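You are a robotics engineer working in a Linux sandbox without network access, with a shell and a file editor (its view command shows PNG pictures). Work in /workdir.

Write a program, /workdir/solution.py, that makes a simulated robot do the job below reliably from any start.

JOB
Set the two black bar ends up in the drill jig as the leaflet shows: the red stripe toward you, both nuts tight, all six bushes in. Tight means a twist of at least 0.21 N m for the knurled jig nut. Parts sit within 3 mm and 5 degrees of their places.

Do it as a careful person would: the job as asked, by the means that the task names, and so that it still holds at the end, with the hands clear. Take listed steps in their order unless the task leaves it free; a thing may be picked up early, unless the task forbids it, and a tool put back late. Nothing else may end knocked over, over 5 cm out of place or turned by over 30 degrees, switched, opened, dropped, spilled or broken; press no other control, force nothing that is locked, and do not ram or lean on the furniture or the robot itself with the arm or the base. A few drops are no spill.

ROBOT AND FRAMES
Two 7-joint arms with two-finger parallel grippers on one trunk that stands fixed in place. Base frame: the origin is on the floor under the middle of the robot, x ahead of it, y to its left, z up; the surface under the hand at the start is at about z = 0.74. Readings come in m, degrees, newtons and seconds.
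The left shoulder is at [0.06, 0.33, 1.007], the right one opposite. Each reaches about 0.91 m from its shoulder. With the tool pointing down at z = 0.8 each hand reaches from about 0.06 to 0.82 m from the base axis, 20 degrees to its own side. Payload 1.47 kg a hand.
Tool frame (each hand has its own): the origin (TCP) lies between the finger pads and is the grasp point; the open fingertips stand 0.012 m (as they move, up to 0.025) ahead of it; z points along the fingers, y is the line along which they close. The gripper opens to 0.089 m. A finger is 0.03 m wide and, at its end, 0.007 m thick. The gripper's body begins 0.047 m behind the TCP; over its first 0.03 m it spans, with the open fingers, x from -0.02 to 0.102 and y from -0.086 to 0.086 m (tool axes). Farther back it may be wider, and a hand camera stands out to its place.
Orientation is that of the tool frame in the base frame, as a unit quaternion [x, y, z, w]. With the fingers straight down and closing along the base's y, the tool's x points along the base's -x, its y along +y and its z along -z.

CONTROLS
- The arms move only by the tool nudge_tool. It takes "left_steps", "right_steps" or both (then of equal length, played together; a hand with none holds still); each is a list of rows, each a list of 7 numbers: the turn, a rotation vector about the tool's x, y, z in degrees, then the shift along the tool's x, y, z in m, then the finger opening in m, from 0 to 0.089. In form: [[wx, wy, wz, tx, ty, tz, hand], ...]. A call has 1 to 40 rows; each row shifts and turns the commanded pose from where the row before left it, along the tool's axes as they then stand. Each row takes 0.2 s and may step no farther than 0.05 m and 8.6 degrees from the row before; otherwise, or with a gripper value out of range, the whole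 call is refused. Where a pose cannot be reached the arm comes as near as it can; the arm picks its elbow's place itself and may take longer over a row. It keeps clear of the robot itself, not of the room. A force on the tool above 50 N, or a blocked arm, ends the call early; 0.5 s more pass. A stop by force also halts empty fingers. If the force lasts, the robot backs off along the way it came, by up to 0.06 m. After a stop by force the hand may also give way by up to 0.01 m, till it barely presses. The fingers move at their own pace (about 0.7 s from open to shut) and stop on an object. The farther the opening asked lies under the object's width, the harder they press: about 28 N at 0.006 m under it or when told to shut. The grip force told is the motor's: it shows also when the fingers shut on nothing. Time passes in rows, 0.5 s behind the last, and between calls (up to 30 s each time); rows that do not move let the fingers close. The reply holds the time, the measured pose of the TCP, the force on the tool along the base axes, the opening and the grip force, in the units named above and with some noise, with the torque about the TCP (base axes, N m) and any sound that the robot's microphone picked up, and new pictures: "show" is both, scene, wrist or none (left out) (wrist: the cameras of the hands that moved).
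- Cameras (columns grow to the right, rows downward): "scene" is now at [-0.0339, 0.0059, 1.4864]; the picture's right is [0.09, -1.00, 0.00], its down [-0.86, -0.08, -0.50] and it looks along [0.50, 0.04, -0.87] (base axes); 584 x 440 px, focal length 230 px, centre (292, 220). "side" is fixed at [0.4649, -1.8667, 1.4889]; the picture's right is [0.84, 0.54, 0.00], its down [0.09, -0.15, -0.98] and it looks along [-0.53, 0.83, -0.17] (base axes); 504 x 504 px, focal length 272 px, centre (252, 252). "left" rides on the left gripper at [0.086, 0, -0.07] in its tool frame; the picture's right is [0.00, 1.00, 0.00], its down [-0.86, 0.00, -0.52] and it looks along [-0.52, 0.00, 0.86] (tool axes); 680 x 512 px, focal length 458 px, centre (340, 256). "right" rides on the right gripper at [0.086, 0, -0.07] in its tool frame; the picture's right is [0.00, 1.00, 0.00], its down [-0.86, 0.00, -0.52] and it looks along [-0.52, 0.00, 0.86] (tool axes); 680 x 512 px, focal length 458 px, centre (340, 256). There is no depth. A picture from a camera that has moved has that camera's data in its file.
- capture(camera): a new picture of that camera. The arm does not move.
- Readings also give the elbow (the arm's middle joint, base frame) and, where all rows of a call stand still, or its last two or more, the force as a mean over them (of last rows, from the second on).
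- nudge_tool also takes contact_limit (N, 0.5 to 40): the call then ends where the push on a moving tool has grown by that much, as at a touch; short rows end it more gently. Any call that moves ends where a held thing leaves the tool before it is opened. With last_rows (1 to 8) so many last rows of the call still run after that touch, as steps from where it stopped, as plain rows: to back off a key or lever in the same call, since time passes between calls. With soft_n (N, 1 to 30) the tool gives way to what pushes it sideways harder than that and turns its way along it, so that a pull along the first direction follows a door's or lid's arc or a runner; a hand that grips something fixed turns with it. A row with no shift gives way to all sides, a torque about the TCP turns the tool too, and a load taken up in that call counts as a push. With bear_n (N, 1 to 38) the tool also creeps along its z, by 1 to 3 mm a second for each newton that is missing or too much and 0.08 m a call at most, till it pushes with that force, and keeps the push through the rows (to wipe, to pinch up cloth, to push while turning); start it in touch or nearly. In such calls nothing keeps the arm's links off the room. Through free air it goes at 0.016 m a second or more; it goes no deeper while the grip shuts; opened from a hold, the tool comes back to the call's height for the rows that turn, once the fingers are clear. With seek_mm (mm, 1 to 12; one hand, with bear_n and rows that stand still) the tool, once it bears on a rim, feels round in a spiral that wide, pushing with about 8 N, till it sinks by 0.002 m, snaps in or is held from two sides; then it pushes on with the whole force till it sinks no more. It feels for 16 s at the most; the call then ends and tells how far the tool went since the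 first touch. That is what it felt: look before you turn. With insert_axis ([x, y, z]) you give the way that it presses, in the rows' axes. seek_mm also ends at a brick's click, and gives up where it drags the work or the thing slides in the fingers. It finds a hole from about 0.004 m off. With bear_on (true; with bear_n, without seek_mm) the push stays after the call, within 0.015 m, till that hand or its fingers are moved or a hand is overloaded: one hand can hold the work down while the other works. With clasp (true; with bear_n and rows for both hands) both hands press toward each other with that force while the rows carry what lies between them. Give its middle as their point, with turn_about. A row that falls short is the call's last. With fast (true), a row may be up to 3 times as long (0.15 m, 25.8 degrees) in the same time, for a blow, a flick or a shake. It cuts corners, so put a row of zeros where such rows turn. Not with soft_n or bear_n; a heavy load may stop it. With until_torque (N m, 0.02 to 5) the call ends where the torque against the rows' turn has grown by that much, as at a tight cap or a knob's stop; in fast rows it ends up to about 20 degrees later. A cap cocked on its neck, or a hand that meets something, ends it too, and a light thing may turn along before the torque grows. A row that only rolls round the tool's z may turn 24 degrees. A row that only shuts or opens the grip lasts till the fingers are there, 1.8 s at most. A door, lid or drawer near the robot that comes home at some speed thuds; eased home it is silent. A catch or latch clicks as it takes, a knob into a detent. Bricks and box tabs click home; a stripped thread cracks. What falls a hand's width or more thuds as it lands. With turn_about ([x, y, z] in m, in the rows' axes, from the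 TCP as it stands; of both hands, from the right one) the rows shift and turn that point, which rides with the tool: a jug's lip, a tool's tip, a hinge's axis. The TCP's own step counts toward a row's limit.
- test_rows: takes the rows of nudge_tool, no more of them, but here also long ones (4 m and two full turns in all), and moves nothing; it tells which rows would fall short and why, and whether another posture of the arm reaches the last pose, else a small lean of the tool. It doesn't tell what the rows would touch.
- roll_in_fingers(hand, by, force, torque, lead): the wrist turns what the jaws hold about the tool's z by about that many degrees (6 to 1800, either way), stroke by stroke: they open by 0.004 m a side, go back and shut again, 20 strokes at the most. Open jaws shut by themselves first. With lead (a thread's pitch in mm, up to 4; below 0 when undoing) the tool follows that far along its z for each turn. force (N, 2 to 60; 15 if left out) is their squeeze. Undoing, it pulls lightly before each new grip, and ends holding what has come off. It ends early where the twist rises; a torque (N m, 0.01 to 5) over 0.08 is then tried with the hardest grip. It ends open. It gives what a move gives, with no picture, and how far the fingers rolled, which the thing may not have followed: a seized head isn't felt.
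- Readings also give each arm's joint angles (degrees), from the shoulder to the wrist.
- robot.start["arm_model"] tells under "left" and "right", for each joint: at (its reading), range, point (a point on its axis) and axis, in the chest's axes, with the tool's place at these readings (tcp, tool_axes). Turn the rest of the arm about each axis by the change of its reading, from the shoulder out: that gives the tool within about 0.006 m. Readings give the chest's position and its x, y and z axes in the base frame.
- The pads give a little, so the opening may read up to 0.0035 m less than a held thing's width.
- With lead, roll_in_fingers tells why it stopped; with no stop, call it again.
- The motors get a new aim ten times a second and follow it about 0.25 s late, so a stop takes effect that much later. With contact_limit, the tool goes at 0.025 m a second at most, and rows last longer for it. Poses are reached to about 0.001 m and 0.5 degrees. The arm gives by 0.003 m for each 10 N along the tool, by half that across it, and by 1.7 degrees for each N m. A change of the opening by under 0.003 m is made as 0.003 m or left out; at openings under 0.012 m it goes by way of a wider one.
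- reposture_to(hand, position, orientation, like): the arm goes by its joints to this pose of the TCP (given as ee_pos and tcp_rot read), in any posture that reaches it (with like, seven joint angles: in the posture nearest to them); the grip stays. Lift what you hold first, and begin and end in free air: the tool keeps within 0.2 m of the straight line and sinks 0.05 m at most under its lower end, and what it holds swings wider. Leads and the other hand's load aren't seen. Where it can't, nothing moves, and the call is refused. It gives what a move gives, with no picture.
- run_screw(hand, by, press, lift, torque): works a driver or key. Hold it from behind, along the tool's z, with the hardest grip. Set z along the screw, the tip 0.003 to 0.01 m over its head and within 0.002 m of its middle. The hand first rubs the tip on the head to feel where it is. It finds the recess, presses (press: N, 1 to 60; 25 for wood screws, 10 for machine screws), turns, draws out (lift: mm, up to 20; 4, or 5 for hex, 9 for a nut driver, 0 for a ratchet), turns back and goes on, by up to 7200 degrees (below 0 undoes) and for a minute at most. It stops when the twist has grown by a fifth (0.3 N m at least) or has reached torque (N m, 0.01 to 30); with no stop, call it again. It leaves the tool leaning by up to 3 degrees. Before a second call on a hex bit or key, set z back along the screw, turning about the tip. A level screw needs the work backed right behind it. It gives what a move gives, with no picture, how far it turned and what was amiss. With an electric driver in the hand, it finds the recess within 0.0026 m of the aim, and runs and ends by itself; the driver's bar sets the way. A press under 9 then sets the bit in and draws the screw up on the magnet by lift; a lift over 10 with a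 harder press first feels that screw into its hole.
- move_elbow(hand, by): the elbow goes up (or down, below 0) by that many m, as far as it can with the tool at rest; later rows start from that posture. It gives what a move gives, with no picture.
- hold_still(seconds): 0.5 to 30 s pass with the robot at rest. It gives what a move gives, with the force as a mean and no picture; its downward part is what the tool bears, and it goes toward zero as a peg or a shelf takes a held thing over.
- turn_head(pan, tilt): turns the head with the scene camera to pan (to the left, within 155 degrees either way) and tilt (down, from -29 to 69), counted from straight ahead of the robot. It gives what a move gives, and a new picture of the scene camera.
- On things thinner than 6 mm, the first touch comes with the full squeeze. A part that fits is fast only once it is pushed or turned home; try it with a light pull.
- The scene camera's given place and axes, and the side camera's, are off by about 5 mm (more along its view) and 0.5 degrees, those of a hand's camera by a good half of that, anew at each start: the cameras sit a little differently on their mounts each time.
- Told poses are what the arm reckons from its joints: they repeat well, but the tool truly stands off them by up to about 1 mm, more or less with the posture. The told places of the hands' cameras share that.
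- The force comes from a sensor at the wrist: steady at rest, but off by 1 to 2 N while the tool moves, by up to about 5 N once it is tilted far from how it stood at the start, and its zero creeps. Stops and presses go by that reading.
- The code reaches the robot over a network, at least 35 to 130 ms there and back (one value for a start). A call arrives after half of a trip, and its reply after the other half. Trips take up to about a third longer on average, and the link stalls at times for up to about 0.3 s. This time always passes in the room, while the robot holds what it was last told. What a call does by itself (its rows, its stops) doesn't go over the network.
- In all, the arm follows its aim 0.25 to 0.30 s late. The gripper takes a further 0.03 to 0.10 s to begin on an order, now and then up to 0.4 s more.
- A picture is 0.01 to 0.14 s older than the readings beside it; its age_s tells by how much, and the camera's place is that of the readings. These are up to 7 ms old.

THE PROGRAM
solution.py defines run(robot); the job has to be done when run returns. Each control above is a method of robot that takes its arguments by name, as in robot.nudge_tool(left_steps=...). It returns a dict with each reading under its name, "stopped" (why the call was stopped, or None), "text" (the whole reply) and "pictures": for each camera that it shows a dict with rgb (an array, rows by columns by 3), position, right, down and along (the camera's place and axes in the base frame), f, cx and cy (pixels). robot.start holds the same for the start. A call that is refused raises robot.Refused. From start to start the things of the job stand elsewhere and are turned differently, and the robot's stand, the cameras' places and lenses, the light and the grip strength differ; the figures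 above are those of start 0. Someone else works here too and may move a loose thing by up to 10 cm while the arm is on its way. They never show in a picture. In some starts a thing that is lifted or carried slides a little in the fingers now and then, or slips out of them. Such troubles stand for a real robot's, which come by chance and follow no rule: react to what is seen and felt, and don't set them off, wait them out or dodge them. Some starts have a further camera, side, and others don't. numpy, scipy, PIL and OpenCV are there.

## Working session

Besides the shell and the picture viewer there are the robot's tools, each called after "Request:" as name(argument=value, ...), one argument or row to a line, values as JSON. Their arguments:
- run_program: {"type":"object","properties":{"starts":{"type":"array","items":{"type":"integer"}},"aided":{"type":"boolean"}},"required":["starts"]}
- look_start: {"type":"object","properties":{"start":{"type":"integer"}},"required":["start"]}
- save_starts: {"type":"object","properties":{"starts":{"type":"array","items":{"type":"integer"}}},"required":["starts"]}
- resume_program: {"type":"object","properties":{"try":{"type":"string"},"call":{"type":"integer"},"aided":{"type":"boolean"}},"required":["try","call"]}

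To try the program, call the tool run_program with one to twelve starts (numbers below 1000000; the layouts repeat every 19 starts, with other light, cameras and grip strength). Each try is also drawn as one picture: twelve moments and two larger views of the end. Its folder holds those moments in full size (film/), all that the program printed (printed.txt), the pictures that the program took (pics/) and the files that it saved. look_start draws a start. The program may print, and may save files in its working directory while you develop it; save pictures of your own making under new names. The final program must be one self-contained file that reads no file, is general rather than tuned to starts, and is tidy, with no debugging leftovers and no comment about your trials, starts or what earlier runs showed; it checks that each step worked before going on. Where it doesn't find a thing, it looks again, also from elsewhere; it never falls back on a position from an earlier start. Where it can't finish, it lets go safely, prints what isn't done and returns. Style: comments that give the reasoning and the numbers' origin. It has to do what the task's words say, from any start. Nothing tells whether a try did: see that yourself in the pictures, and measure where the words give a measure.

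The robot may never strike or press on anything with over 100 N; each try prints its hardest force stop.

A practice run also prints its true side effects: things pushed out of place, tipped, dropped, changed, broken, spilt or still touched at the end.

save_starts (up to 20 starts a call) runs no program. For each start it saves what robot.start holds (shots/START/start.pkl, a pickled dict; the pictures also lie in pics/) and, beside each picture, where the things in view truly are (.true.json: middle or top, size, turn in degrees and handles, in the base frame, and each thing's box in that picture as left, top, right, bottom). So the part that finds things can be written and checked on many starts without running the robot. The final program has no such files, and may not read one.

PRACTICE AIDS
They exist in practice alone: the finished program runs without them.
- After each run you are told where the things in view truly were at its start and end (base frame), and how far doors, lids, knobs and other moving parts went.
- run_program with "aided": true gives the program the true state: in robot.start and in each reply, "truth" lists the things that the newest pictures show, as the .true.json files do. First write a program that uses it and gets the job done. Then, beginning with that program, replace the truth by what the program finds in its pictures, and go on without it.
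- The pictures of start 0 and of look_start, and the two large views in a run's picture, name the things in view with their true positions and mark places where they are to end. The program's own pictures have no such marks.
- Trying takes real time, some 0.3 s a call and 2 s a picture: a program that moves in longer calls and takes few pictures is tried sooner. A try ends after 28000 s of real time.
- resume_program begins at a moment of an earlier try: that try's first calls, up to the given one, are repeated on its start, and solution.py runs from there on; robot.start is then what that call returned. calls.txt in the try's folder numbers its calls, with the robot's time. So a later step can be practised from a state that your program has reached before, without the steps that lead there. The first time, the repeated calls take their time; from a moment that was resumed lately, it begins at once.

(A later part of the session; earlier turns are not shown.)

```bash
cd /workdir && ls && wc -l src/* && cat build.py && cat t2.py
```

```text
base.py
build.py
cal003.pkl
d_collect.py
d_log.py
d_servo.py
dev.py
e_drop.py
e_peck.py
e_slip.py
e_yaw.py
ed.py
geo.py
kin.py
lib.py
m_arm.py
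m_grip.py
m_jig.py
m_parts.py
mont.py
o1.txt
o2.txt
pics
runs
shots
solution.py
src
src_v1
src_v2
src_v3
src_v4
start0
t1.py
t10.py
t11.py
t12.py
t13.py
t14.py
t15.py
t16.py
t17.py
t18.py
t19.py
t2.py
t3.py
t4.py
t5.py
t6.py
t7.py
t8.py
t9.py
t_arm.py
t_col.py
t_find.py
t_lay.py
t_room.py
t_stats.py
v
   91 src/p0_head.py
   96 src/p1_arm.py
  251 src/p2_shapes.py
  133 src/p3_view.py
  160 src/p4_fit.py
  221 src/p5_rig.py
  255 src/p6_parts.py
  249 src/p7_bench.py
  319 src/p8_job.py
 1775 total
import sys,glob,base64
args=[a for a in sys.argv[1:] if ':' not in a]
parts=sorted(glob.glob('/workdir/src/p*.py'))+args
text='\n\n'.join(open(p).read().strip('\n')+'\n' for p in parts)
for a in sys.argv[1:]:
    if ':' in a:    # RUN:CALL embeds the saved state for resume_program
        d,c=a.split(':'); f=glob.glob(f'/workdir/runs/{d}*/state_{c}.z')[0]
        text+=f'\n_CALL={c}\n_STATE={base64.b64encode(open(f,"rb").read())!r}\n'
open('/workdir/solution.py','w').write(text)
from lib import *
def note(*a): pass
class J(Job):
    line=''
    def reach_for(s,part,hand,grip,frame):
        part.frame=frame; s.change_to(hand); tool=frame@grip.tool
        s.left.robot.state[hand.name+'_width']=hand.readings[hand.name+'_width']=grip.wide
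        hand.travel(*stations(tool))
    def calibrate(s):
        if s.hand is s.left and not s.jig_by: return Job.calibrate(s)
        s.jig_by[s.hand]=s.jig.frame; s.hand.travel(tool_pose(.42,.0,.94,180))
    def take(s,part,hand,grip,frame):
        s.reach_for(part,hand,grip,frame)
        G=part.kind.grips; k=[g is grip for g in G]; s.cur=part
        s.line+=' '+part.kind.name[:3]+':'+hand.name[0]+(str(k.index(True)) if any(k) else 'L%d'%round(np.degrees(np.arccos(-(frame@grip.tool)[2,2]))))
        s.left.robot.state[hand.name+'_width']=hand.readings[hand.name+'_width']=grip.width
        hand.part,hand.grip=part,grip; part.base=hand; part.place=inverse(grip.tool)
    def go(s,frame):
        hand=s.hand; cost,frame=s.best_turn(hand,hand.part,frame,hand.grip); tool=frame@hand.grip.tool
        try: hand.travel(*stations(tool))
        finally: hand.let_go(None)
        return frame
    def put_down(s,spot):
        s.line+='>(%d,%d%s)'%(spot[0,3]*1e3,spot[1,3]*1e3,'' if upright(spot) else ' side'); s.cur.frame=s.go(spot)
    def insert(s,base,seat): f=s.go(base.frame@seat); s.cur.base=base; s.cur.frame=f
    def confirm(s,part,z,allowed): part.frame=at_height(part.frame,z+(allowed if part.kind is NUT else 0))
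    def withdraw(s,*a): pass
    def tighten(s,step):
        nut=min((p for p in s.seated if p.kind is NUT),key=lambda part: distance(part.frame,s.jig.frame@step.seat)); c=s.plan(nut,nut.frame,nut.frame)
        s.line+=' T' if c else ' [noT]'
        if c: s.reach_for(nut,*c); nut.frame=at_height(nut.frame,(s.jig.frame@step.seat)[2,3])
    def overview(s,a): return s.V[2:6]
    def views_from(s,tools): return s.V[6:10]
def offline(d):
    i=int(d.split('start')[1])%19; raw=pickle.load(open(d+'/views.pkl','rb')); job=J(Fake(i)); cams={h.name:h.camera for h in job.hands}
    for c in cams.values(): c.wood=None
    job.V=[View(p,cams[h],T,w) for h,p,T,w,_ in raw[:10]]; job.start_views=job.V[:2]; job.V[0].colour; job.V[1].colour
    job.survey(0); job.left.travel(tool_pose(.45,.1,.94,180)); return job
def play(job,upto=None):
    while job.todo and job.todo[0].kind is not upto:
        step=job.todo[0]
        try:
            if step.kind is BAR: job.clear_the_way()
            job.tighten(step) if step.tighten else job.bring(step)
        except Trouble as e: job.line+=' [%s]'%e
        del job.todo[0]
if __name__=='__main__':
  for d in sorted(glob.glob('runs/01[45]_start*')):
    i=int(d.split('start')[1])
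    if len(sys.argv)>1 and str(i) not in sys.argv[1:]: continue
    t0=time.time(); job=offline(d); job.line='%d n%d: '%(i,len(job.parts)); play(job)
    print(job.line.replace(':l0','').replace(':l1','').replace(':l3',''),'%.0fs'%(time.time()-t0),flush=True)
```

```bash
cd /workdir && cat src/p0_head.py src/p1_arm.py
```

```text
"""Sets two black bar ends up in the drill jig, in the order of the leaflet.

Everything is found with the two hand cameras: colour gives a part's rough
place, and its edges, fitted to a model of its shape, give the exact one.
Lengths are in metres and poses are 4 x 4 matrices in the base frame.  The
parts' and the gripper's sizes were measured in close pictures of them.
"""
from contextlib import suppress
from dataclasses import dataclass
from functools import cache, cached_property
from itertools import product

import cv2
import numpy as np
from scipy.spatial import ConvexHull, cKDTree
from scipy.spatial.transform import Rotation

MM = 0.001
BENCH = 0.74                # height of the bench top
HANDS = ("left", "right")
UP = np.array([0.0, 0.0, 1.0])


class Trouble(Exception):
    """A step didn't work; the text says what was seen or felt."""


class Lost(Trouble):
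    """A part has got away, and may lie anyhow."""


class OutOfReach(Trouble):
    """An arm can't get to a pose, and hasn't tried to."""


# --------------------------------------------------------------------- poses

def pose(x=0.0, y=0.0, z=0.0, yaw=0.0, pitch=0.0, roll=0.0):
    """A shift, and turns in degrees about z, then the new y, then the new x."""
    out = np.eye(4)
    out[:3, :3] = Rotation.from_euler("ZYX", [yaw, pitch, roll], degrees=True).as_matrix()
    out[:3, 3] = x, y, z
    return out


def tool_pose(x, y, z, yaw=0.0, lean=0.0):
    """Fingers down, the camera facing along yaw; lean lowers the camera's look."""
    return pose(x, y, z, yaw, lean) @ np.diag([-1.0, 1.0, -1.0, 1.0])


def shifted(frame, shift):
    out = frame.copy()
    out[:3, 3] += shift
    return out


def at_height(frame, z):
    return shifted(frame, UP * (z - frame[2, 3]))


def apply(frame, points):
    return points @ frame[:3, :3].T + frame[:3, 3]


def inverse(frame):
    return np.linalg.inv(frame)


def yaw_of(frame):
    return np.degrees(np.arctan2(frame[1, 0], frame[0, 0]))


def upright(frame):
    return frame[2, 2] > 0.9


def lowest(shape, frame):
    return apply(frame, shape.corners)[:, 2].min()


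def turn_between(first, second):
    """The turn from one pose to another, in degrees about the first one's axes."""
    return Rotation.from_matrix(first[:3, :3].T @ second[:3, :3]).as_rotvec(degrees=True)


def distance(first, second):
    return np.linalg.norm(first[:3, 3] - second[:3, 3])


def unit(vectors):
    return vectors / np.maximum(np.linalg.norm(vectors, axis=-1, keepdims=True), 1e-12)
# ---------------------------------------------------------------------- arms

def tip_length(opening):
    """How far the fingertips stand ahead of the TCP: they swing on 55 mm links."""
    return np.sqrt(0.055 ** 2 - (opening / 2 - 0.009) ** 2) - 0.030


def hand_balls(opening):
    """Balls (x, y, z, radius in the tool frame) that enclose the hand."""
    half, tip = opening / 2, tip_length(opening)
    balls = [(-0.042, 0, -0.100, 0.028), (0.088, 0, -0.075, 0.024)]     # back box, camera
    for side in (1, -1):
        balls += [(0, side * (half + 0.004), tip - 0.014, 0.017),       # finger
                  (0, side * (half + 0.026), tip - 0.068, 0.025),       # knuckle
                  (0, side * 0.022, -0.075, 0.036), (0, side * 0.012, -0.125, 0.043)]
    return np.array(balls)


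class Arm:
    """One arm's kinematics, for many postures at a time (angles in radians)."""

    # The third joint's angle sets where the elbow is; these are the ones tried.
    SWIVELS = np.radians([0, 20, -20, 40, -40, 60, -60, 80, -80])

    def __init__(self, start, hand):
        model = start["arm_model"][hand]
        chest, origin = np.array(start["chest axes"]).T, np.array(start["chest position"])
        self.zero = np.radians(model["at"])
        self.limits = np.radians(model["range"])
        self.points = np.array(model["point"]) @ chest.T + origin
        self.axes = unit(np.array(model["axis"]) @ chest.T)
        self.shoulder = self.points[1]
        self.tool = np.eye(4)
        self.tool[:3, :3] = Rotation.from_matrix(chest @ np.array(model["tool_axes"]).T).as_matrix()
        self.tool[:3, 3] = chest @ model["tcp"] + origin

    def forward(self, angles):
        """The tool's poses, and a point on and the direction of each joint's axis."""
        frames = np.tile(np.eye(4), (len(angles), 1, 1))
        points, axes = [], []
        for joint, (point, axis) in enumerate(zip(self.points, self.axes)):
            points.append(frames[:, :3, :3] @ point + frames[:, :3, 3])
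            axes.append(frames[:, :3, :3] @ axis)
            cross = np.cross(np.eye(3), axis)
            by = (angles[:, joint] - self.zero[joint])[:, None, None]
            step = np.tile(np.eye(4), (len(angles), 1, 1))
            step[:, :3, :3] += np.sin(by) * cross + (1 - np.cos(by)) * (cross @ cross)
            step[:, :3, 3] = point - step[:, :3, :3] @ point
            frames = frames @ step
        return frames @ self.tool, np.stack(points, 1), np.stack(axes, 1)

    def postures(self, goals):
        """Angles [goal, swivel, joint] that reach the goals, and which of them do."""
        shape = (len(goals), len(self.SWIVELS))
        goals = np.repeat(np.array(goals), shape[1], axis=0)
        away = goals[:, :2, 3] - self.shoulder[:2]
        angles = np.tile(np.radians([0.0, 15, 0, 100, 0, 65, 0]), (len(goals), 1))
        angles[:, 2] = np.tile(self.SWIVELS, shape[0])
        angles[:, 0] = self.axes[0, 2] * np.arctan2(away[:, 1], away[:, 0]) - angles[:, 2]
        for count in range(30):
            tools, points, axes = self.forward(angles)
            turn = Rotation.from_matrix(goals[:, :3, :3] @ tools[:, :3, :3].transpose(0, 2, 1))
            miss = np.hstack([goals[:, :3, 3] - tools[:, :3, 3], 0.3 * turn.as_rotvec()])
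            if count == 0:              # the wrist alone takes up the yaw
                angles[:, 6] = (turn.as_rotvec() * axes[:, 6]).sum(1)
                continue
            moves = np.concatenate([np.cross(axes, tools[:, None, :3, 3] - points), 0.3 * axes], 2)
            moves[:, 2] = 0
            square = moves.transpose(0, 2, 1) @ moves + 1e-4 * np.eye(6)
            step = (moves @ np.linalg.solve(square, miss[..., None]))[..., 0]
            angles += step * np.minimum(1, 0.4 / (np.abs(step).max(1, keepdims=True) + 1e-12))
        angles = (angles + np.pi) % (2 * np.pi) - np.pi
        # Stay 3 degrees off the stops, so that fine moves remain possible, and
        # keep the elbow bent: near the stretched arm (under 30 degrees) it is clumsy.
        spare = np.minimum(angles - self.limits[:, 0], self.limits[:, 1] - angles).min(1)
        good = (np.abs(miss).max(1) < 2e-4) & (spare > np.radians(3)) & (angles[:, 3] > np.radians(30))
        return angles.reshape(*shape, 7), good.reshape(shape)

    def balls(self, angles, carried):
        """Centres [posture, ball, 3] and radii of the arm and of balls on the tool."""
        tools, points, axes = self.forward(angles)
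        shoulder, upper, elbow, wrist, flange = (points[:, i] for i in (1, 2, 3, 4, 6))
        along = axes[:, 4] * np.sign(((wrist - elbow) * axes[:, 4]).sum(1))[:, None]
        corner = wrist - 0.3425 * along             # where the forearm's axis begins
        head = flange - 0.097 * tools[:, :3, 2]     # the top of the last joint
        # The links bulge out sideways at the joints, each to one side of the arm.
        links = [(shoulder, 0.09), (0.7 * shoulder + 0.3 * upper + 0.06 * axes[:, 1], 0.065),
                 (0.3 * shoulder + 0.7 * upper, 0.06), (elbow - 0.03 * axes[:, 3], 0.06),
                 (elbow + 0.07 * axes[:, 3], 0.06), (corner + 0.06 * axes[:, 3], 0.06),
                 (corner + 0.09 * along, 0.065), (corner + 0.18 * along, 0.055),
                 (wrist - 0.07 * along - 0.055 * axes[:, 5], 0.055),
                 (wrist - 0.06 * axes[:, 5], 0.055), (wrist + 0.012 * axes[:, 5], 0.052),
                 (head + 0.008 * axes[:, 5], 0.052), (flange - 0.03 * tools[:, :3, 2], 0.046)]
        on_tool = carried[:, :3] @ tools[:, :3, :3].transpose(0, 2, 1) + tools[:, None, :3, 3]
        centres = np.concatenate([np.stack([c for c, _ in links], 1), on_tool], 1)
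        return centres, np.concatenate([[r for _, r in links], carried[:, 3]])
```

```bash
cd /workdir && cat src/p2_shapes.py src/p3_view.py
```

```text
# -------------------------------------------------------------------- shapes

class Shape:
    """A rigid thing, given in mm: convex solids, and the edges that show in pictures."""

    def __init__(self):
        self.solids, self.rods = [], []
        self.points = self.tangents = self.facing = np.zeros((0, 3))

    def solid(self, corners):
        corners = np.array(corners, float) * MM
        self.solids.append((corners, np.unique(ConvexHull(corners).equations.round(7), axis=0)))
        return self

    def box(self, xs, ys, zs):
        return self.solid([(x, y, z) for x in xs for y in ys for z in zs])

    def rod(self, start, end, radius, outline=True):
        """A cylinder; its outline is an edge that depends on where it is seen from."""
        start, end = np.array(start, float), np.array(end, float)
        ring = radius * self._circle(end - start, 20)
        if outline:
            self.rods.append((start * MM, end * MM, radius * MM))
        return self.solid(np.vstack([start + ring, end + ring]))

    def post(self, low, high, radius, outline=True):
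        return self.rod((0, 0, low), (0, 0, high), radius, outline)

    def rim(self, centre, radius, axis=UP, side=0):
        """A round edge; with side (1 or -1) it counts only when seen from that way along its axis."""
        axis = unit(np.array(axis, float))
        ring = self._circle(axis, int(16 + 2.5 * radius))
        return self._edge((centre + radius * ring) * MM, np.cross(axis, ring), side * axis)

    def line(self, *corners):
        """Straight edges from corner to corner."""
        corners = np.array(corners, float)
        for start, end in zip(corners, corners[1:]):
            count = int(2 * np.sqrt(np.linalg.norm(end - start)))
            points = start + np.outer((np.arange(count) + 1) / (count + 1), end - start)
            self._edge(points * MM, np.tile(unit(end - start), (count, 1)))
        return self

    def rectangle(self, xs, ys, z):
        return self.line(*[(xs[i], ys[j], z) for i, j in ((0, 0), (1, 0), (1, 1), (0, 1), (0, 0))])

    def _edge(self, points, tangents, facing=(0, 0, 0)):
        self.points = np.vstack([self.points, points])
        self.tangents = np.vstack([self.tangents, tangents])
        self.facing = np.vstack([self.facing, np.tile(facing, (len(points), 1))])
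        return self

    @staticmethod
    def _circle(axis, count):
        first = unit(np.cross(axis, (0.0, 1.0, 0.0)))
        angles = np.linspace(0, 2 * np.pi, count, endpoint=False)
        return np.outer(np.cos(angles), first) + np.outer(np.sin(angles), np.cross(unit(axis), first))

    def outside(self, points):
        """How far points lie outside of the solids (less than that off a corner; below 0 inside)."""
        return np.min([(planes[:, :3] @ points.T + planes[:, 3:]).max(0) for _, planes in self.solids], axis=0)

    def gap(self, points):
        """How far the nearest of many points lies outside, if that is under 20 mm."""
        near = (points > self.corners.min(0) - 0.02) & (points < self.corners.max(0) + 0.02)
        return self.outside(points[near.all(1)]).min(initial=0.02)

    @cached_property
    def corners(self):
        return np.vstack([corners for corners, _ in self.solids])

    @cached_property
    def skin(self):
        """Points about 2.5 mm apart all over the solids, to keep the fingers clear of."""
        points = []
        for corners, _ in self.solids:
            for a, b, c in corners[ConvexHull(corners).simplices]:
                count = int(max(np.linalg.norm(v) for v in (b - a, c - a, c - b)) / (2.5 * MM)) + 2
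                u, v = (grid.ravel() for grid in np.meshgrid(*[np.linspace(0, 1, count)] * 2))
                inside = u + v < 1.001
                points.append(a + np.outer(u[inside], b - a) + np.outer(v[inside], c - a))
        points = np.vstack(points)
        return points[np.unique((points / (2 * MM)).round(), axis=0, return_index=True)[1]]

    def edges(self, eye):
        """Points on the edges that are seen from eye, and the edges' directions there."""
        faced = ((eye - self.points) * self.facing).sum(1) >= 0
        points, tangents = [self.points[faced]], [self.tangents[faced]]
        for start, end, radius in self.rods:
            axis = unit(end - start)
            toward = eye - start - axis * ((eye - start) @ axis)
            slant = radius / np.linalg.norm(toward)
            if slant < 0.5:             # else it is seen end on
                count = int(2 * np.sqrt(np.linalg.norm(end - start) / MM))
                spine = start + np.outer((np.arange(count) + 1) / (count + 1), end - start)
                beside = np.sqrt(1 - slant ** 2) * np.cross(axis, unit(toward))
                points += [spine + radius * (slant * unit(toward) + side * beside) for side in (1, -1)]
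                tangents += [np.tile(axis, (2 * count, 1))]
        points, tangents = np.vstack(points), np.vstack(tangents)
        seen = ~self.hides(points, eye, -0.25 * MM)
        return points[seen], tangents[seen]

    def hides(self, points, eye, grown):
        """Which lines of sight, from the points to eye, pass through the solids."""
        hidden = np.zeros(len(points), bool)
        for _, planes in self.solids:
            outside = points @ planes[:, :3].T + planes[:, 3] - grown
            rate = (eye - points) @ planes[:, :3].T
            cross = -outside / np.where(np.abs(rate) < 1e-12, 1e-12, rate)
            enter = np.where(rate < 0, cross, 0).max(1)
            leave = np.where(rate >= 0, cross, 1).min(1)
            hidden |= np.maximum(enter, 0) < np.minimum(leave, 1)
        return hidden


class Thing:
    """A shape, and where it is.  It goes along with its base: a thing it sits in, or a hand."""

    def __init__(self, shape, frame, base=None):
        self.shape, self.base = shape, base
        self.frame = frame

    @property
    def frame(self):
        return self.place if self.base is None else self.base.frame @ self.place

    @frame.setter
    def frame(self, frame):
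        self.place = frame if self.base is None else inverse(self.base.frame) @ frame

    def pass_to(self, base):
        frame, self.base = self.frame, base
        self.frame = frame

    @property
    def skin(self):
        return apply(self.frame, self.shape.skin)

    def outside(self, points):
        return self.shape.outside(apply(inverse(self.frame), points))

    def hides(self, points, eye, grown):
        back = inverse(self.frame)
        return self.shape.hides(apply(back, points), apply(back, eye), grown)


def finger_shape(opening):
    """The fingers and their links, in the tool frame."""
    half, tip = opening / 2 / MM, tip_length(opening) / MM
    shape = Shape()
    for side in (1, -1):
        shape.box((-15, 15), (side * half, side * (half + 7)), (tip - 42, tip))
        shape.box((-8, 8), (side * half, side * (half + 13)), (tip - 42, tip - 10))
        shape.solid([(x, side * (half + y), tip - z) for x in (-15, 15)
                     for y, z in ((0, 38), (17, 38), (50, 62), (40, 80), (-8, 70))])
    return shape


@cache
def hand_shape(opening):
    """The fingers with the gripper's body, the wrist, and the camera with its box."""
    return (finger_shape(opening).box((-30, 30), (-53, 53), (-130, -47))
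            .post(-210, -130, 48).post(-320, -210, 70)
            .box((-57, -30), (-30, 30), (-118, -80)).box((30, 105), (-14, 14), (-110, -58)))


# The jig's frame lies in the middle of the base's top, x away from the robot.
# A part's frame lies in the middle of its underside.
JIG_TOP = BENCH + 20 * MM
HOLE_X, POCKET_X, LANE_Y = -37.5, 14.5, 35      # spigot hole and saddle pocket of a bar end
STUD_Y, STUD_TOP = 82, 71                       # the studs stand beside the pockets
BLOCK_TOP = BENCH + 21 * MM


def jig_shape():
    shape = Shape().box((-62.5, 62.5), (-100, 100), (-20, 0)).rectangle((-62.5, 62.5), (-100, 100), 0)
    for side in (1, -1):
        lane, stud = side * LANE_Y, side * STUD_Y
        shape.rim((HOLE_X, lane, 0), 6.2)
        shape.rectangle((POCKET_X - 15.5, POCKET_X + 15.5), (lane - 22.5, lane + 22.5), 0)
        shape.rod((POCKET_X, stud, 0), (POCKET_X, stud, STUD_TOP - 1), 4)
        shape.rim((POCKET_X, stud, STUD_TOP), 3)
    return shape


def plate_shape():
    shape = Shape().box((-28, 28), (-97, 97), (0, 12)).rectangle((-28, 28), (-97, 97), 12)
    shape.line((-28, -20, 12), (-18, -20, 12), (-18, 20, 12), (-28, 20, 12))    # the red stripe
    for side in (1, -1):
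        shape.rim((0, side * STUD_Y, 12), 4.5)
        for x, radius in ((-18, 6.2), (0, 5.2), (18, 4.2)):
            shape.rim((x, side * LANE_Y, 12), radius)
    return shape


def saddle_shape():
    """The groove runs along x."""
    shape = Shape()
    for side in (1, -1):
        section = [(0, 0), (side * 22, 0), (side * 22, 28), (side * 13.8, 28), (0, 13.8)]
        shape.solid([(x, y, z) for x in (-15, 15) for y, z in section])
        for x in (-15, 15):
            shape.line(*[(x, y, z) for y, z in section])
        for y, z in section[1:4]:
            shape.line((-15, y, z), (15, y, z))
    return shape


def bar_shape():
    """The frame lies under the clamp ring; the tube runs along x and bends up by 40 degrees."""
    shape = Shape().post(0, 24, 16.3).rim((0, 0, 24), 16.1).rim((0, 0, 24), 12, side=1)
    shape.rim((0, 0, 0), 16.1, side=-1).rim((0, 0, 0), 12, side=-1)
    shape.box((-28, -15), (-8, 8), (3, 21))                                     # the clamp's lugs
    knee, rise = np.array([98.2, 0, 12.5]), np.array([0.76, 0, 0.65])
    shape.rod((17, 0, 12.5), knee - (12, 0, 0), 11).rod(knee + 10 * rise, knee + 44 * rise, 11)
    shape.rod(knee - (12, 0, 0), knee + 10 * rise, 10.5, outline=False)
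    return shape.rim(knee + 45.4 * rise, 9.8, rise)


def ring_shape(low, high, radius, bore, chamfer=0.5):
    """A bored cylinder.  An end shows by its flat face, or from behind by the chamfer's rim."""
    shape = Shape().post(low + chamfer, high - chamfer, radius).post(low, high, radius - chamfer, outline=False)
    for z, out in ((low, -1), (high, 1)):
        shape.rim((0, 0, z), radius - chamfer, side=out).rim((0, 0, z), bore, side=out)
        shape.rim((0, 0, z - out * chamfer), radius, side=-out)
    return shape


def nut_shape():
    """A knurled head on a boss."""
    shape = Shape().post(0, 7, 9).post(7, 16.3, 14.9).post(7, 17, 14, outline=False)
    shape.rim((0, 0, 17), 14, side=1).rim((0, 0, 17), 5.1, side=1).rim((0, 0, 16.3), 14.9, side=-1)
    return shape.rim((0, 0, 7), 14.9).rim((0, 0, 0), 8.7, side=-1).rim((0, 0, 0), 5.1, side=-1)


def bush_shape(radius, bore):
    """A head 11 mm tall on a pin as long, which is 2 mm less in radius and has a 1 mm chamfer."""
    shape = ring_shape(11, 22, radius, bore).post(1, 11, radius - 2).post(0, 1, radius - 3, outline=False)
    return shape.rim((0, 0, 1), radius - 2, side=1).rim((0, 0, 0), radius - 3, side=-1)


def spigot_shape():
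    """A pin, a collar, and the post for the bar end's ring."""
    shape = Shape().post(0, 16, 6).post(16, 26, 15).post(26, 46, 11).post(46, 48, 9, outline=False)
    shape.rim((0, 0, 48), 9).rim((0, 0, 46), 11, side=-1)
    return shape.rim((0, 0, 25.7), 14.8).rim((0, 0, 16.3), 14.8).rim((0, 0, 0.3), 5.5)


JIG = jig_shape()
BLOCK = Shape().box((-18, 18), (-220, 220), (-21, 0)).rectangle((-18, 18), (-220, 220), 0)
STRIPE = Shape().box((-28, -18), (-20, 20), (11, 12))       # in the plate's frame
# ------------------------------------------------------------------ pictures

class Camera:
    """What is learnt about a hand's camera in the course of the job."""

    def __init__(self):
        self.mount = np.eye(4)      # its true pose in the frame that the robot tells for it
        self.wood = None            # the bench's colour in it


class View:
    """One picture of a hand's camera."""

    def __init__(self, picture, camera, tool, opening):
        self.camera, self.tool = camera, tool
        self.fingers = Thing(finger_shape(opening), tool)
        self.rgb = cv2.GaussianBlur(np.asarray(picture["rgb"], np.float32), (0, 0), 0.7)
        self.focal = picture["f"]
        self.centre = np.array([picture["cx"], picture["cy"]]) - 0.5    # of pixel centres
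        self.told = np.eye(4)
        axes = np.array([picture[name] for name in ("right", "down", "along")]).T
        self.told[:3, :3] = Rotation.from_matrix(axes).as_matrix()
        self.told[:3, 3] = picture["position"]
        self.plain = np.zeros(self.rgb.shape[:2], bool)                 # pixels that count as no colour

    @property
    def frame(self):
        return self.told @ self.camera.mount

    @property
    def eye(self):
        return self.frame[:3, 3]

    def project(self, points):
        """Pixels (column, row) and depths of points."""
        frame = self.frame
        local = (points - frame[:3, 3]) @ frame[:3, :3]
        depth = np.maximum(local[..., 2], 1e-3)
        return local[..., :2] / depth[..., None] * self.focal + self.centre, depth

    def ground(self, pixels, z):
        """Where the lines of sight through pixels meet the height z."""
        flat = (np.asarray(pixels, float) - self.centre) / self.focal
        rays = np.concatenate([flat, np.ones_like(flat[..., :1])], -1) @ self.frame[:3, :3].T
        return self.eye + rays * (z - self.eye[2]) / rays[..., 2:]

    def inside(self, pixels, border=3):
        return ((pixels >= border) & (pixels < np.array(self.rgb.shape[1::-1]) - 1 - border)).all(-1)

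    def on_map(self, mask, z):
        """For each cell of the map, at the height z, how far it lies in a mask (0 to 1)."""
        frame = self.frame
        lens = np.array([[self.focal, 0, self.centre[0]], [0, self.focal, self.centre[1]], [0, 0, 1]])
        plane = np.array([(0, CELL, 0), (CELL, 0, 0), MAP[0, 0] + UP * z - frame[:3, 3]]).T
        return cv2.warpPerspective(mask.astype(np.float32), lens @ frame[:3, :3].T @ plane, MAP.shape[1::-1],
                                   flags=cv2.INTER_LINEAR | cv2.WARP_INVERSE_MAP)

    def covered(self, things, grown=0, above=0.0):
        """The pixels that things cover, leaving out those of their solids that don't rise above a height."""
        mask = np.zeros(self.rgb.shape[:2], np.uint8)
        for thing in things:
            for corners in (apply(thing.frame, corners) for corners, _ in thing.shape.solids):
                if corners[:, 2].max() > above + 3 * MM:
                    pixels = np.clip(self.project(corners)[0], -2000, 2000)
                    cv2.fillConvexPoly(mask, cv2.convexHull((pixels * 16).round().astype(np.int32)), 1, shift=4)
        return grow(mask, grown)

    @cached_property
    def clear(self):
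        """The pixels that the hand's own fingers leave free (12 px: the mount may be off)."""
        return ~self.covered([self.fingers], 12)

    @cached_property
    def colour(self):
        """Per pixel log(R/G), log(G/B) and log brightness, less those of the bench.

        The two ratios stay the same in a shadow, and the bench takes out the
        camera's colour cast.  The bench is the commonest colour that is brownish.
        """
        logs = np.log(cv2.GaussianBlur(self.rgb, (0, 0), 0.7) + 3)
        colour = np.dstack([logs[..., 0] - logs[..., 1], logs[..., 1] - logs[..., 2], logs.mean(2)])
        if self.camera.wood is None:
            free = colour[self.clear]
            counts, reds, yellows = np.histogram2d(free[:, 0], free[:, 1], 50, [[0.03, 0.53], [0.13, 0.63]])
            i, j = np.unravel_index(cv2.GaussianBlur(counts, (0, 0), 1.5).argmax(), counts.shape)
            wood = (np.abs(free[:, :2] - (reds[i], yellows[j])) < 0.05).all(1)
            self.camera.wood = np.median(free[wood], axis=0)
        return colour - self.camera.wood

    def mask(self, name):
        """The pixels of a colour.  The bench's own grain stays within 0.06 in both ratios."""
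        red, yellow, bright = np.moveaxis(self.colour, 2, 0)
        grey = (yellow < -0.085) & (red > -0.26) & (red < 0.1)
        masks = {"any": lambda: True,
                 "bench": lambda: (np.abs(red) < 0.085) & (np.abs(yellow) < 0.085),
                 "green": lambda: red < -0.26,                          # the jig's base: -0.45
                 "red": lambda: (red > 0.3) & (yellow < 0.3),           # not orange or brass
                 "brass": lambda: (yellow > 0.35) & (red < 0.5),
                 "beech": lambda: (yellow > 0.045) & (yellow < 0.25) & (np.abs(red) < 0.12),
                 "black": lambda: grey & (bright < 0.3),                # its gloss gets that bright
                 "metal": lambda: grey & (bright > -0.4)}               # and its shaded sides that dark
        return masks[name]() & self.clear & ~self.plain

    def look_past(self, plate):
        """A metal part on the plate shows only by being lighter or darker than its top; its stripe is no part."""
        top, bright = self.covered([plate]) & self.clear, self.colour[..., 2]
        if top.any():
            self.plain = top & (np.abs(bright - np.median(bright[top])) < 0.1)
            self.plain |= self.covered([Thing(STRIPE, plate.frame)], 3) & self.mask("red")


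def grow(mask, by):
    """A mask grown by some pixels, or shrunk if that is negative."""
    disc = cv2.getStructuringElement(cv2.MORPH_ELLIPSE, (2 * abs(by) + 1,) * 2)
    return (cv2.dilate if by > 0 else cv2.erode)(mask.astype(np.uint8), disc) > 0


def blobs(mask, least):
    """The connected pieces of a mask that have at least so many pixels, the largest first."""
    count, labels, stats, _ = cv2.connectedComponentsWithStats(mask.astype(np.uint8))
    order = 1 + np.argsort(-stats[1:, cv2.CC_STAT_AREA])
    return [labels == i for i in order if stats[i, cv2.CC_STAT_AREA] >= least]


# A map of the bench, with a cell every 2 mm, over all that the arms can reach.
CELL = 2 * MM
MAP = np.stack(np.meshgrid(np.arange(0.1, 0.9, CELL), np.arange(-0.5, 0.7, CELL), [0.0],
                           indexing="ij"), -1)[:, :, 0]


def chart(views, name, z):
    """The cells of the map that have a colour in any of the views, at the height z."""
    return np.any([view.on_map(view.mask(name), z) > 0.5 for view in views], axis=0)
```

```bash
cd /workdir && cat src/p4_fit.py src/p5_rig.py
```

```text
# ------------------------------------------------------------------- fitting

def visible_edges(view, thing, others):
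    """The points of a thing's edges that the picture shows, and the edges' directions."""
    points, tangents = thing.shape.edges(apply(inverse(thing.frame), view.eye))
    points, tangents = apply(thing.frame, points), tangents @ thing.frame[:3, :3].T
    seen = view.inside(view.project(points)[0])
    points, tangents = points[seen], tangents[seen]
    # Edges just beside something nearer would be mixed up with its outline.
    nearer = points + 3 * MM * unit(view.eye - points)
    seen = ~view.fingers.hides(points, view.eye, 0.5 * MM)
    for other in others:
        if other is not thing:
            seen &= ~other.hides(nearer, view.eye, 0.7 * MM)
    return points[seen], tangents[seen]


def match_edges(view, points, tangents, reach):
    """Looks across each edge, reach pixels to either side, for a step in colour.

    Gives the direction across, how far off the step lies, and whether there is one.
    """
    pixels = view.project(points)[0]
    along = unit(view.project(points + 0.1 * MM * tangents)[0] - pixels)
    across = along[:, ::-1] * (-1, 1)
    steps = np.arange(-reach - 1, reach + 1.01, 0.5)
    profile = 0
    for aside in (-1, 0, 1):
        line = ((pixels + aside * along)[:, None] + across[:, None] * steps[:, None]).astype(np.float32)
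        profile += cv2.remap(view.rgb, line[..., 0], line[..., 1], cv2.INTER_CUBIC,
                             borderMode=cv2.BORDER_REPLICATE) / 3
    slope = np.linalg.norm(profile[:, 2:] - profile[:, :-2], axis=2)
    before, here, after, steps = slope[:, :-2], slope[:, 1:-1], slope[:, 2:], steps[2:-2]
    # The pictures' grain gives slopes of up to 3 grey levels a pixel.
    peaks = (here >= before) & (here >= after) & (here > 3)
    best = np.where(peaks, np.sqrt(here) * np.exp(-(steps / reach) ** 2), 0).argmax(1)
    before, here, after = (values[np.arange(len(best)), best] for values in (before, here, after))
    offset = steps[best] + 0.25 * (before - after) / np.minimum(before - 2 * here + after, -1e-6)
    return across, np.clip(offset, -reach, reach), peaks.any(1)


def twist(amounts):
    """A pose from a shift and a rotation vector."""
    out = shifted(np.eye(4), amounts[:3])
    out[:3, :3] = Rotation.from_rotvec(amounts[3:]).as_matrix()
    return out


def fit(thing, views, slack, others=(), pivot=None, reach=6, calibrate=False):
    """Moves a thing till its edges lie on those in the pictures; gives the share that do.

    slack tells how far off it may be along and about the axes of pivot (its
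    own, if none is given), in mm and degrees.  With calibrate the mount of
    the pictures' camera is fitted too: it is off by some 3 mm and 0.3 degrees.
    """
    first, pivot = thing.frame, thing.frame if pivot is None else pivot
    units = np.repeat([MM, np.radians(1)], 3)
    spread = np.maximum(np.concatenate([slack * units, np.repeat([3, 0.3], 3) * units * calibrate]), 1e-9)
    camera, mount = views[0].camera, views[0].camera.mount
    amounts, share = np.zeros(12), 0.0
    for width in np.maximum(np.round(reach * 0.7 ** np.arange(8)), 2):
        rates, offsets, count = [], [], 0
        for view in views:
            points, tangents = visible_edges(view, thing, others)
            if len(points) == 0:
                continue
            across, offset, found = match_edges(view, points, tangents, width)
            pixels, depth = view.project(points)
            inward = -(across * (pixels - view.centre)).sum(1, keepdims=True)
            pull = (np.hstack([across * view.focal, inward]) / depth[:, None]) @ view.frame[:3, :3].T
            rate = [sign * part @ frame[:3, :3]
                    for sign, frame in ((1, pivot @ twist(amounts[:6])), (-1, view.frame))
                    for part in (pull, np.cross(points - frame[:3, 3], pull))]
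            rates.append(np.hstack(rate)[found] * spread)
            offsets.append(offset[found])
            count += len(points)
        if count < 12:
            return 0.0
        rates, offsets = np.vstack(rates), np.concatenate(offsets)
        step = np.zeros(12)
        for _ in range(4):              # least squares that give way to stray matches
            weights = 1 / (1 + ((offsets - rates @ step) / (width / 4)) ** 2)
            step = np.linalg.solve((rates.T * weights) @ rates + np.eye(12),
                                   (rates.T * weights) @ offsets - amounts / spread)
        amounts += step * spread
        share = np.sum(np.abs(offsets - rates @ step) < 0.8) / count
        thing.frame = pivot @ twist(amounts[:6]) @ inverse(pivot) @ first
        if calibrate:
            camera.mount = mount @ twist(amounts[6:])
    return share


def refit(thing, starts, views, slack, others, **options):
    """Like fit, from each of several poses in turn, till one fits well; keeps the best."""
    best = (-1.0, None)
    for start in starts:
        thing.frame = start
        share = fit(thing, views, slack, others, **options)
        if share > best[0] + 0.03:
            best = share, thing.frame
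        if share > 0.8:
            break
    share, thing.frame = best
    return share


def search(shape, colour, stances, views, known, area):
    """Places in an area of the map where a shape's outline fits a patch of colour, the best first.

    stances are poses that it may have, at any place but all at one height.  The
    pictures are laid on the map at that height; what known things cover there
    counts neither for nor against.
    """
    middles = [apply(stance, (shape.corners.min(0) + shape.corners.max(0)) / 2) for stance in stances]
    z = middles[0][2]
    half = int(np.linalg.norm(np.ptp(shape.corners, axis=0)) / 2 / CELL) + 12
    free = [view.clear & ~view.covered(known, 2, lowest(shape, stances[0])) for view in views]
    seen = np.array([view.on_map(mask, z) for view, mask in zip(views, free)])
    hits = np.array([view.on_map(mask & view.mask(colour), z) for view, mask in zip(views, free)])
    evidence = np.pad(2 * hits - seen, ((0, 0), (half, half), (half, half)))
    least = 0.3 * ConvexHull(apply(stances[0], shape.corners)[:, :2]).volume / CELL ** 2
    places = []
    for blob in blobs((hits.max(0) > 0.5) & area, least):
        left, top, width, height = cv2.boundingRect(blob.astype(np.uint8))
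        centre = MAP[blob].mean(0) + UP * z
        shown = seen[:, blob].mean(1)
        best = (0.0, None)
        for stance, middle in zip(stances, middles):
            scores = np.zeros((height, width))
            for index in np.flatnonzero(shown > 0.1):
                eye = views[index].eye - centre
                outline = np.zeros((2 * half + 1,) * 2, np.uint8)
                for corners, _ in shape.solids:
                    rays = apply(stance, corners) - middle - eye
                    cells = (eye - rays * eye[2] / rays[:, 2:])[:, 1::-1] / CELL + half
                    cv2.fillConvexPoly(outline, cv2.convexHull((cells * 16).round().astype(np.int32)), 1, shift=4)
                inside, around = grow(outline, -1), grow(outline, 3) > outline
                pattern = (inside / inside.sum() - around / around.sum()).astype(np.float32)
                window = evidence[index, top:top + height + 2 * half, left:left + width + 2 * half]
                scores += cv2.matchTemplate(window, pattern, cv2.TM_CCORR) / 2 / max(shown.sum(), 1)
            if scores.max() > best[0]:
                row, column = np.unravel_index(scores.argmax(), scores.shape)
                best = scores.max(), shifted(stance, MAP[top + row, left + column] - middle * (1, 1, 0))
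        places.append(best)
    return [frame for score, frame in sorted(places, key=lambda place: -place[0]) if score > 0.25]


def agreement(thing, colour, views, known):
    """The share of a colour within a thing's outline, less its share just outside."""
    counts, corners = np.zeros((2, 2)), apply(thing.frame, thing.shape.corners)
    # What it stands in doesn't hide it.
    others = [other for other in known if other is not thing and other.outside(corners).min() > -4 * MM]
    for view in views:
        outline = view.covered([thing])
        free = view.clear & ~view.covered(others, 2, lowest(thing.shape, thing.frame))
        mask = view.mask(colour)
        for row, region in enumerate((grow(outline, -1) & free, grow(outline, 6) & ~grow(outline, 2) & free)):
            counts[row] += np.sum(mask & region), np.sum(region)
    inside, around = counts[:, 0] / np.maximum(counts[:, 1], 30)
    return inside - around
# ---------------------------------------------------------------- the robot

OPEN = 0.089
CARRY = 0.91        # the TCP's height on the way: the longest part then clears the studs by 20 mm
OVER_ALL = JIG_TOP + (STUD_TOP + 8) * MM    # nothing on the bench but the leaflets is as tall


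class Room:
    """What the arms have to keep off: the wall on the left, and the leaflets."""

    def __init__(self, views):
        self.find_bench(views)
        self.leaflets = cKDTree(np.zeros((0, 3)))
        self.area = None

    def find_bench(self, views):
        """Gives the cells of the map where the bare bench shows.  The wall stands 15 mm beyond its left edge."""
        bench = blobs(grow(grow(chart(views, "bench", BENCH), -2), 2), 1)[0]
        self.edge = np.percentile(np.where(bench, MAP[..., 1], -1).max(1)[bench.any(1)], 90)
        self.wall = self.edge + 15 * MM
        return bench

    def survey(self, views):
        """Finds the part of the bench where things may lie, and the leaflets behind it."""
        bench = self.find_bench(views)
        # In places the floor before the bench has its colour, too.
        front = np.percentile(np.where(bench, MAP[..., 0], 9).min(0)[bench.any(0)], 65)
        top = chart(views, "any", BENCH) & (MAP[..., 0] > front) & (MAP[..., 1] < self.edge - 0.005)
        # The leaflets are all that is over 60 mm wide behind the jig.
        jig = MAP[blobs(chart(views, "green", JIG_TOP), 1)[0]].mean(0)
        covered = top & ~bench & (MAP[..., 0] > jig[0] + 0.085)
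        wide = covered & grow(cv2.morphologyEx(covered.astype(np.uint8), cv2.MORPH_OPEN, np.ones((31, 31))), 6)
        self.area = grow(top & ~np.maximum.accumulate(wide), -7)
        # They are 265 mm tall and lean back by 20 degrees.
        columns = np.flatnonzero(wide.any(0))[::2]
        foot = MAP[wide.argmax(0)[columns], columns] + UP * BENCH
        slope = np.outer(np.arange(0, 0.27, 0.005), (np.tan(np.radians(20)), 0, 1))
        self.leaflets = cKDTree((foot[:, None] + slope).reshape(-1, 3))

    def blank_leaflets(self, views):
        """The parts that are drawn on the leaflets look much like real ones, so those pixels don't count."""
        for view in views:
            pixels = view.project(self.leaflets.data)[0]
            columns, rows = pixels[view.inside(pixels, 0)].astype(int).T
            mask = np.zeros_like(view.clear)
            mask[rows, columns] = True
            view.clear &= ~grow(grow(mask, 12), -10)

    def gaps(self, centres, radii):
        """How far balls are from the wall and the leaflets."""
        near = self.leaflets.query(centres, distance_upper_bound=0.15)[0]
        return np.minimum(self.wall - centres[..., 1], near) - radii


class Hand:
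    """One arm with its gripper and camera.  The two hands share the newest readings."""

    def __init__(self, robot, name, readings):
        self.robot, self.name, self.readings = robot, name, readings
        self.arm, self.camera = Arm(robot.start, name), Camera()
        self.side = 1 if name == "left" else -1
        self.opening = OPEN             # as last asked for
        self.aim = self.tool            # the pose last asked for; rows start from there
        self.part = self.grip = None    # what it holds, and how
        self.room = self.other = None
        self.at_work = True             # if not, plans count on the other arm's making way
        # Out of the other arm's way: the left hand goes up, since the wall is beside it.
        self.berth = tool_pose(0.42, 0.30, 1.5, 180, 50) if name == "left" else tool_pose(0.30, -0.42, 1.15, 60)
        self.parked = self.arm.postures([self.berth])[0][:, 0]

    def read(self, what):
        return np.array(self.readings[f"{self.name}_{what}"])

    @property
    def tool(self):
        out = shifted(np.eye(4), self.read("ee_pos"))
        out[:3, :3] = Rotation.from_quat(self.read("tcp_rot")).as_matrix()
        return out

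    frame = tool                        # as the base of what it holds

    @property
    def angles(self):
        return np.radians(self.read("joint angles"))

    def call(self, control, **arguments):
        reply = getattr(self.robot, control)(**arguments)
        self.readings.update(reply)
        if self.part and not self.grip.fits(self.read("width")):
            part = self.part
            self.let_go(None)
            self.aim = self.tool
            raise Lost(f"the {part} has left the fingers")
        return reply

    def let_go(self, base):
        """Notes that what it held now rests on base."""
        self.part.pass_to(base)
        self.part = self.grip = None

    def nudge(self, rows, **options):
        rows = [[float(value) for value in (*row, self.opening)] for row in rows]
        return self.call("nudge_tool", **{f"{self.name}_steps": rows}, **options)

    def rows_to(self, goal, step):
        turn, shift = turn_between(self.aim, goal), goal[:3, 3] - self.aim[:3, 3]
        count = int(np.clip(np.ceil(max(np.linalg.norm(shift) / step, np.linalg.norm(turn) / 8)), 1, 40))
        turned = Rotation.from_rotvec(np.outer(np.arange(count) / count, turn), degrees=True)
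        return [(*turn / count, *shift / count @ self.aim[:3, :3] @ axes) for axes in turned.as_matrix()]

    def move(self, goal, step=0.025):
        """Goes straight to a pose through free air, by so much a row."""
        rows, self.aim = self.rows_to(goal, step), goal
        stopped = self.nudge(rows)["stopped"]
        if stopped:
            self.aim = self.tool
            raise Trouble(f"the {self.name} hand was stopped: {stopped}")

    def feel(self, goal, step, force):
        """Goes straight toward a pose till it meets so many N; tells whether it did."""
        way = unit(goal[:3, 3] - self.aim[:3, 3])
        rows, self.aim = self.rows_to(goal, step), goal
        touched = self.nudge(rows, contact_limit=force)["stopped"] is not None
        if touched:                     # the aim stays on its line, as far along as the tool got
            self.aim = shifted(goal, way * (way @ (self.tool[:3, 3] - goal[:3, 3])))
        return touched

    def settle(self, goal):
        """Goes to a pose, and takes out some of the up to 1 mm that the arm misses it by."""
        self.move(goal, 3 * MM)
        for _ in range(3):
            miss = (self.tool[:3, 3] - goal[:3, 3]) * (1, 1, 0)
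            if np.linalg.norm(miss) < 0.45 * MM:
                return
            self.aim = shifted(self.aim, 0.6 * miss)
            self.move(goal)

    def set_fingers(self, opening):
        self.opening = float(np.clip(opening, 0, OPEN))
        self.nudge(np.zeros((2, 6)))
        return float(self.read("width"))

    def view(self, reply):
        return View(reply["pictures"][self.name], self.camera, self.tool, float(self.read("width")))

    def look(self):
        """Takes a picture once the arm has come to rest."""
        return self.view(self.nudge(np.zeros((1, 6)), show="wrist"))

    # Longer ways are gone by the joints, since only so the elbow's place can be chosen.

    def balls(self, angles, opening=None):
        carried = hand_balls(opening or self.read("width"))
        if self.part:
            corners = apply(self.part.place, self.part.shape.corners)
            carried = np.vstack([carried, np.pad(corners, ((0, 0), (0, 1)))])
        return self.arm.balls(angles, carried)

    def gaps(self, angles, opening=None):
        """For each posture, how far the arm is from the room and the other arm, and its lowest point."""
        centres, radii = self.balls(angles, opening)
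        others, their_radii = self.other.balls(self.other.angles[None] if self.at_work else self.other.parked)
        apart = np.linalg.norm(centres[:, :, None] - others[0], axis=3) - their_radii
        gaps = np.minimum(self.room.gaps(centres, radii), apart.min(2) - radii - 0.02)
        # Under a leaning hand the wrist (balls 8 to 11) may come low; the rest of the arm stays over everything.
        heights = centres[..., 2] - radii
        gaps[:, :12] = np.minimum(gaps[:, :12], heights[:, :12] - np.repeat([OVER_ALL, BENCH + 0.05], [8, 4]))
        return gaps, heights.min(1)

    def rate(self, goals, opening=None):
        """The postures [goal, swivel] for the goals, and their costs (infinite: of no use)."""
        angles, good = self.arm.postures(goals)
        gaps = self.gaps(angles[good], opening)[0]
        limits = self.arm.limits
        spare = np.minimum(angles[good] - limits[:, 0], limits[:, 1] - angles[good]).min(1)
        # The elbow (the first eight balls) may end 25 mm from where it is meant to.
        cramped = np.exp(-gaps.min(1) / 0.015) + np.exp(-gaps[:, 1:8].min(1) / 0.04)
        costs = np.full(good.shape, np.inf)
        costs[good] = np.where(gaps.min(1) < 0, np.inf, 4 * cramped + 4 * np.exp(-spare / 0.2)
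                               + 0.5 * np.abs(angles[good][:, 2]))
        return angles, costs

    def passable(self, stops):
        """Whether the way through some postures keeps 15 mm off everything, or as far as its ends do."""
        stops = [self.angles, *stops]
        gaps, heights = self.gaps(np.vstack([np.linspace(a, b, 25) for a, b in zip(stops, stops[1:])]))
        gaps = gaps.min(1)
        return gaps.min() > min(0.017, gaps[0], gaps[-1]) - 0.002 and heights.min() > min(OVER_ALL, heights[0] - MM)

    def travel(self, goal, *later):
        """Goes to a pose, in a posture that also suits the poses that are to follow."""
        angles, costs = self.rate([goal, *later])
        costs = costs.max(0) + 0.2 * np.abs(angles[0] - self.angles)[:, :6].sum(1)
        ends = [angles[0, i] for i in np.argsort(costs)[:3] if np.isfinite(costs[i])]
        hubs, hub_costs = self.rate([tool_pose(0.38, self.side * 0.17, 1.05)])
        hubs = hubs[0, np.isfinite(hub_costs[0])]
        for end in ends:
            detours = [[np.append(hub[:6], roll), end] for hub in hubs
                       for roll in ((self.angles[6] + end[6]) / 2, self.angles[6], end[6])]
            for stops in [[end]] + detours:
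                if self.passable(stops) and all(self._reposture(stop) for stop in stops):
                    return
        raise OutOfReach(f"the {self.name} arm finds no clear way to {goal[:3, 3].round(3)}")

    def _reposture(self, angles):
        goal = self.arm.forward(angles[None])[0][0]
        try:
            stopped = self.call("reposture_to", hand=self.name, position=goal[:3, 3].tolist(),
                                orientation=Rotation.from_matrix(goal[:3, :3]).as_quat().tolist(),
                                like=np.degrees(angles).tolist())["stopped"]
        except self.robot.Refused:
            return False
        finally:
            self.aim = goal if distance(goal, self.tool) < 2 * MM else self.tool
        if stopped:
            raise Trouble(f"the {self.name} arm was stopped on its way: {stopped}")
        return True

    def park(self):
        self.travel(self.berth)
        self.at_work, self.other.at_work = False, True
```

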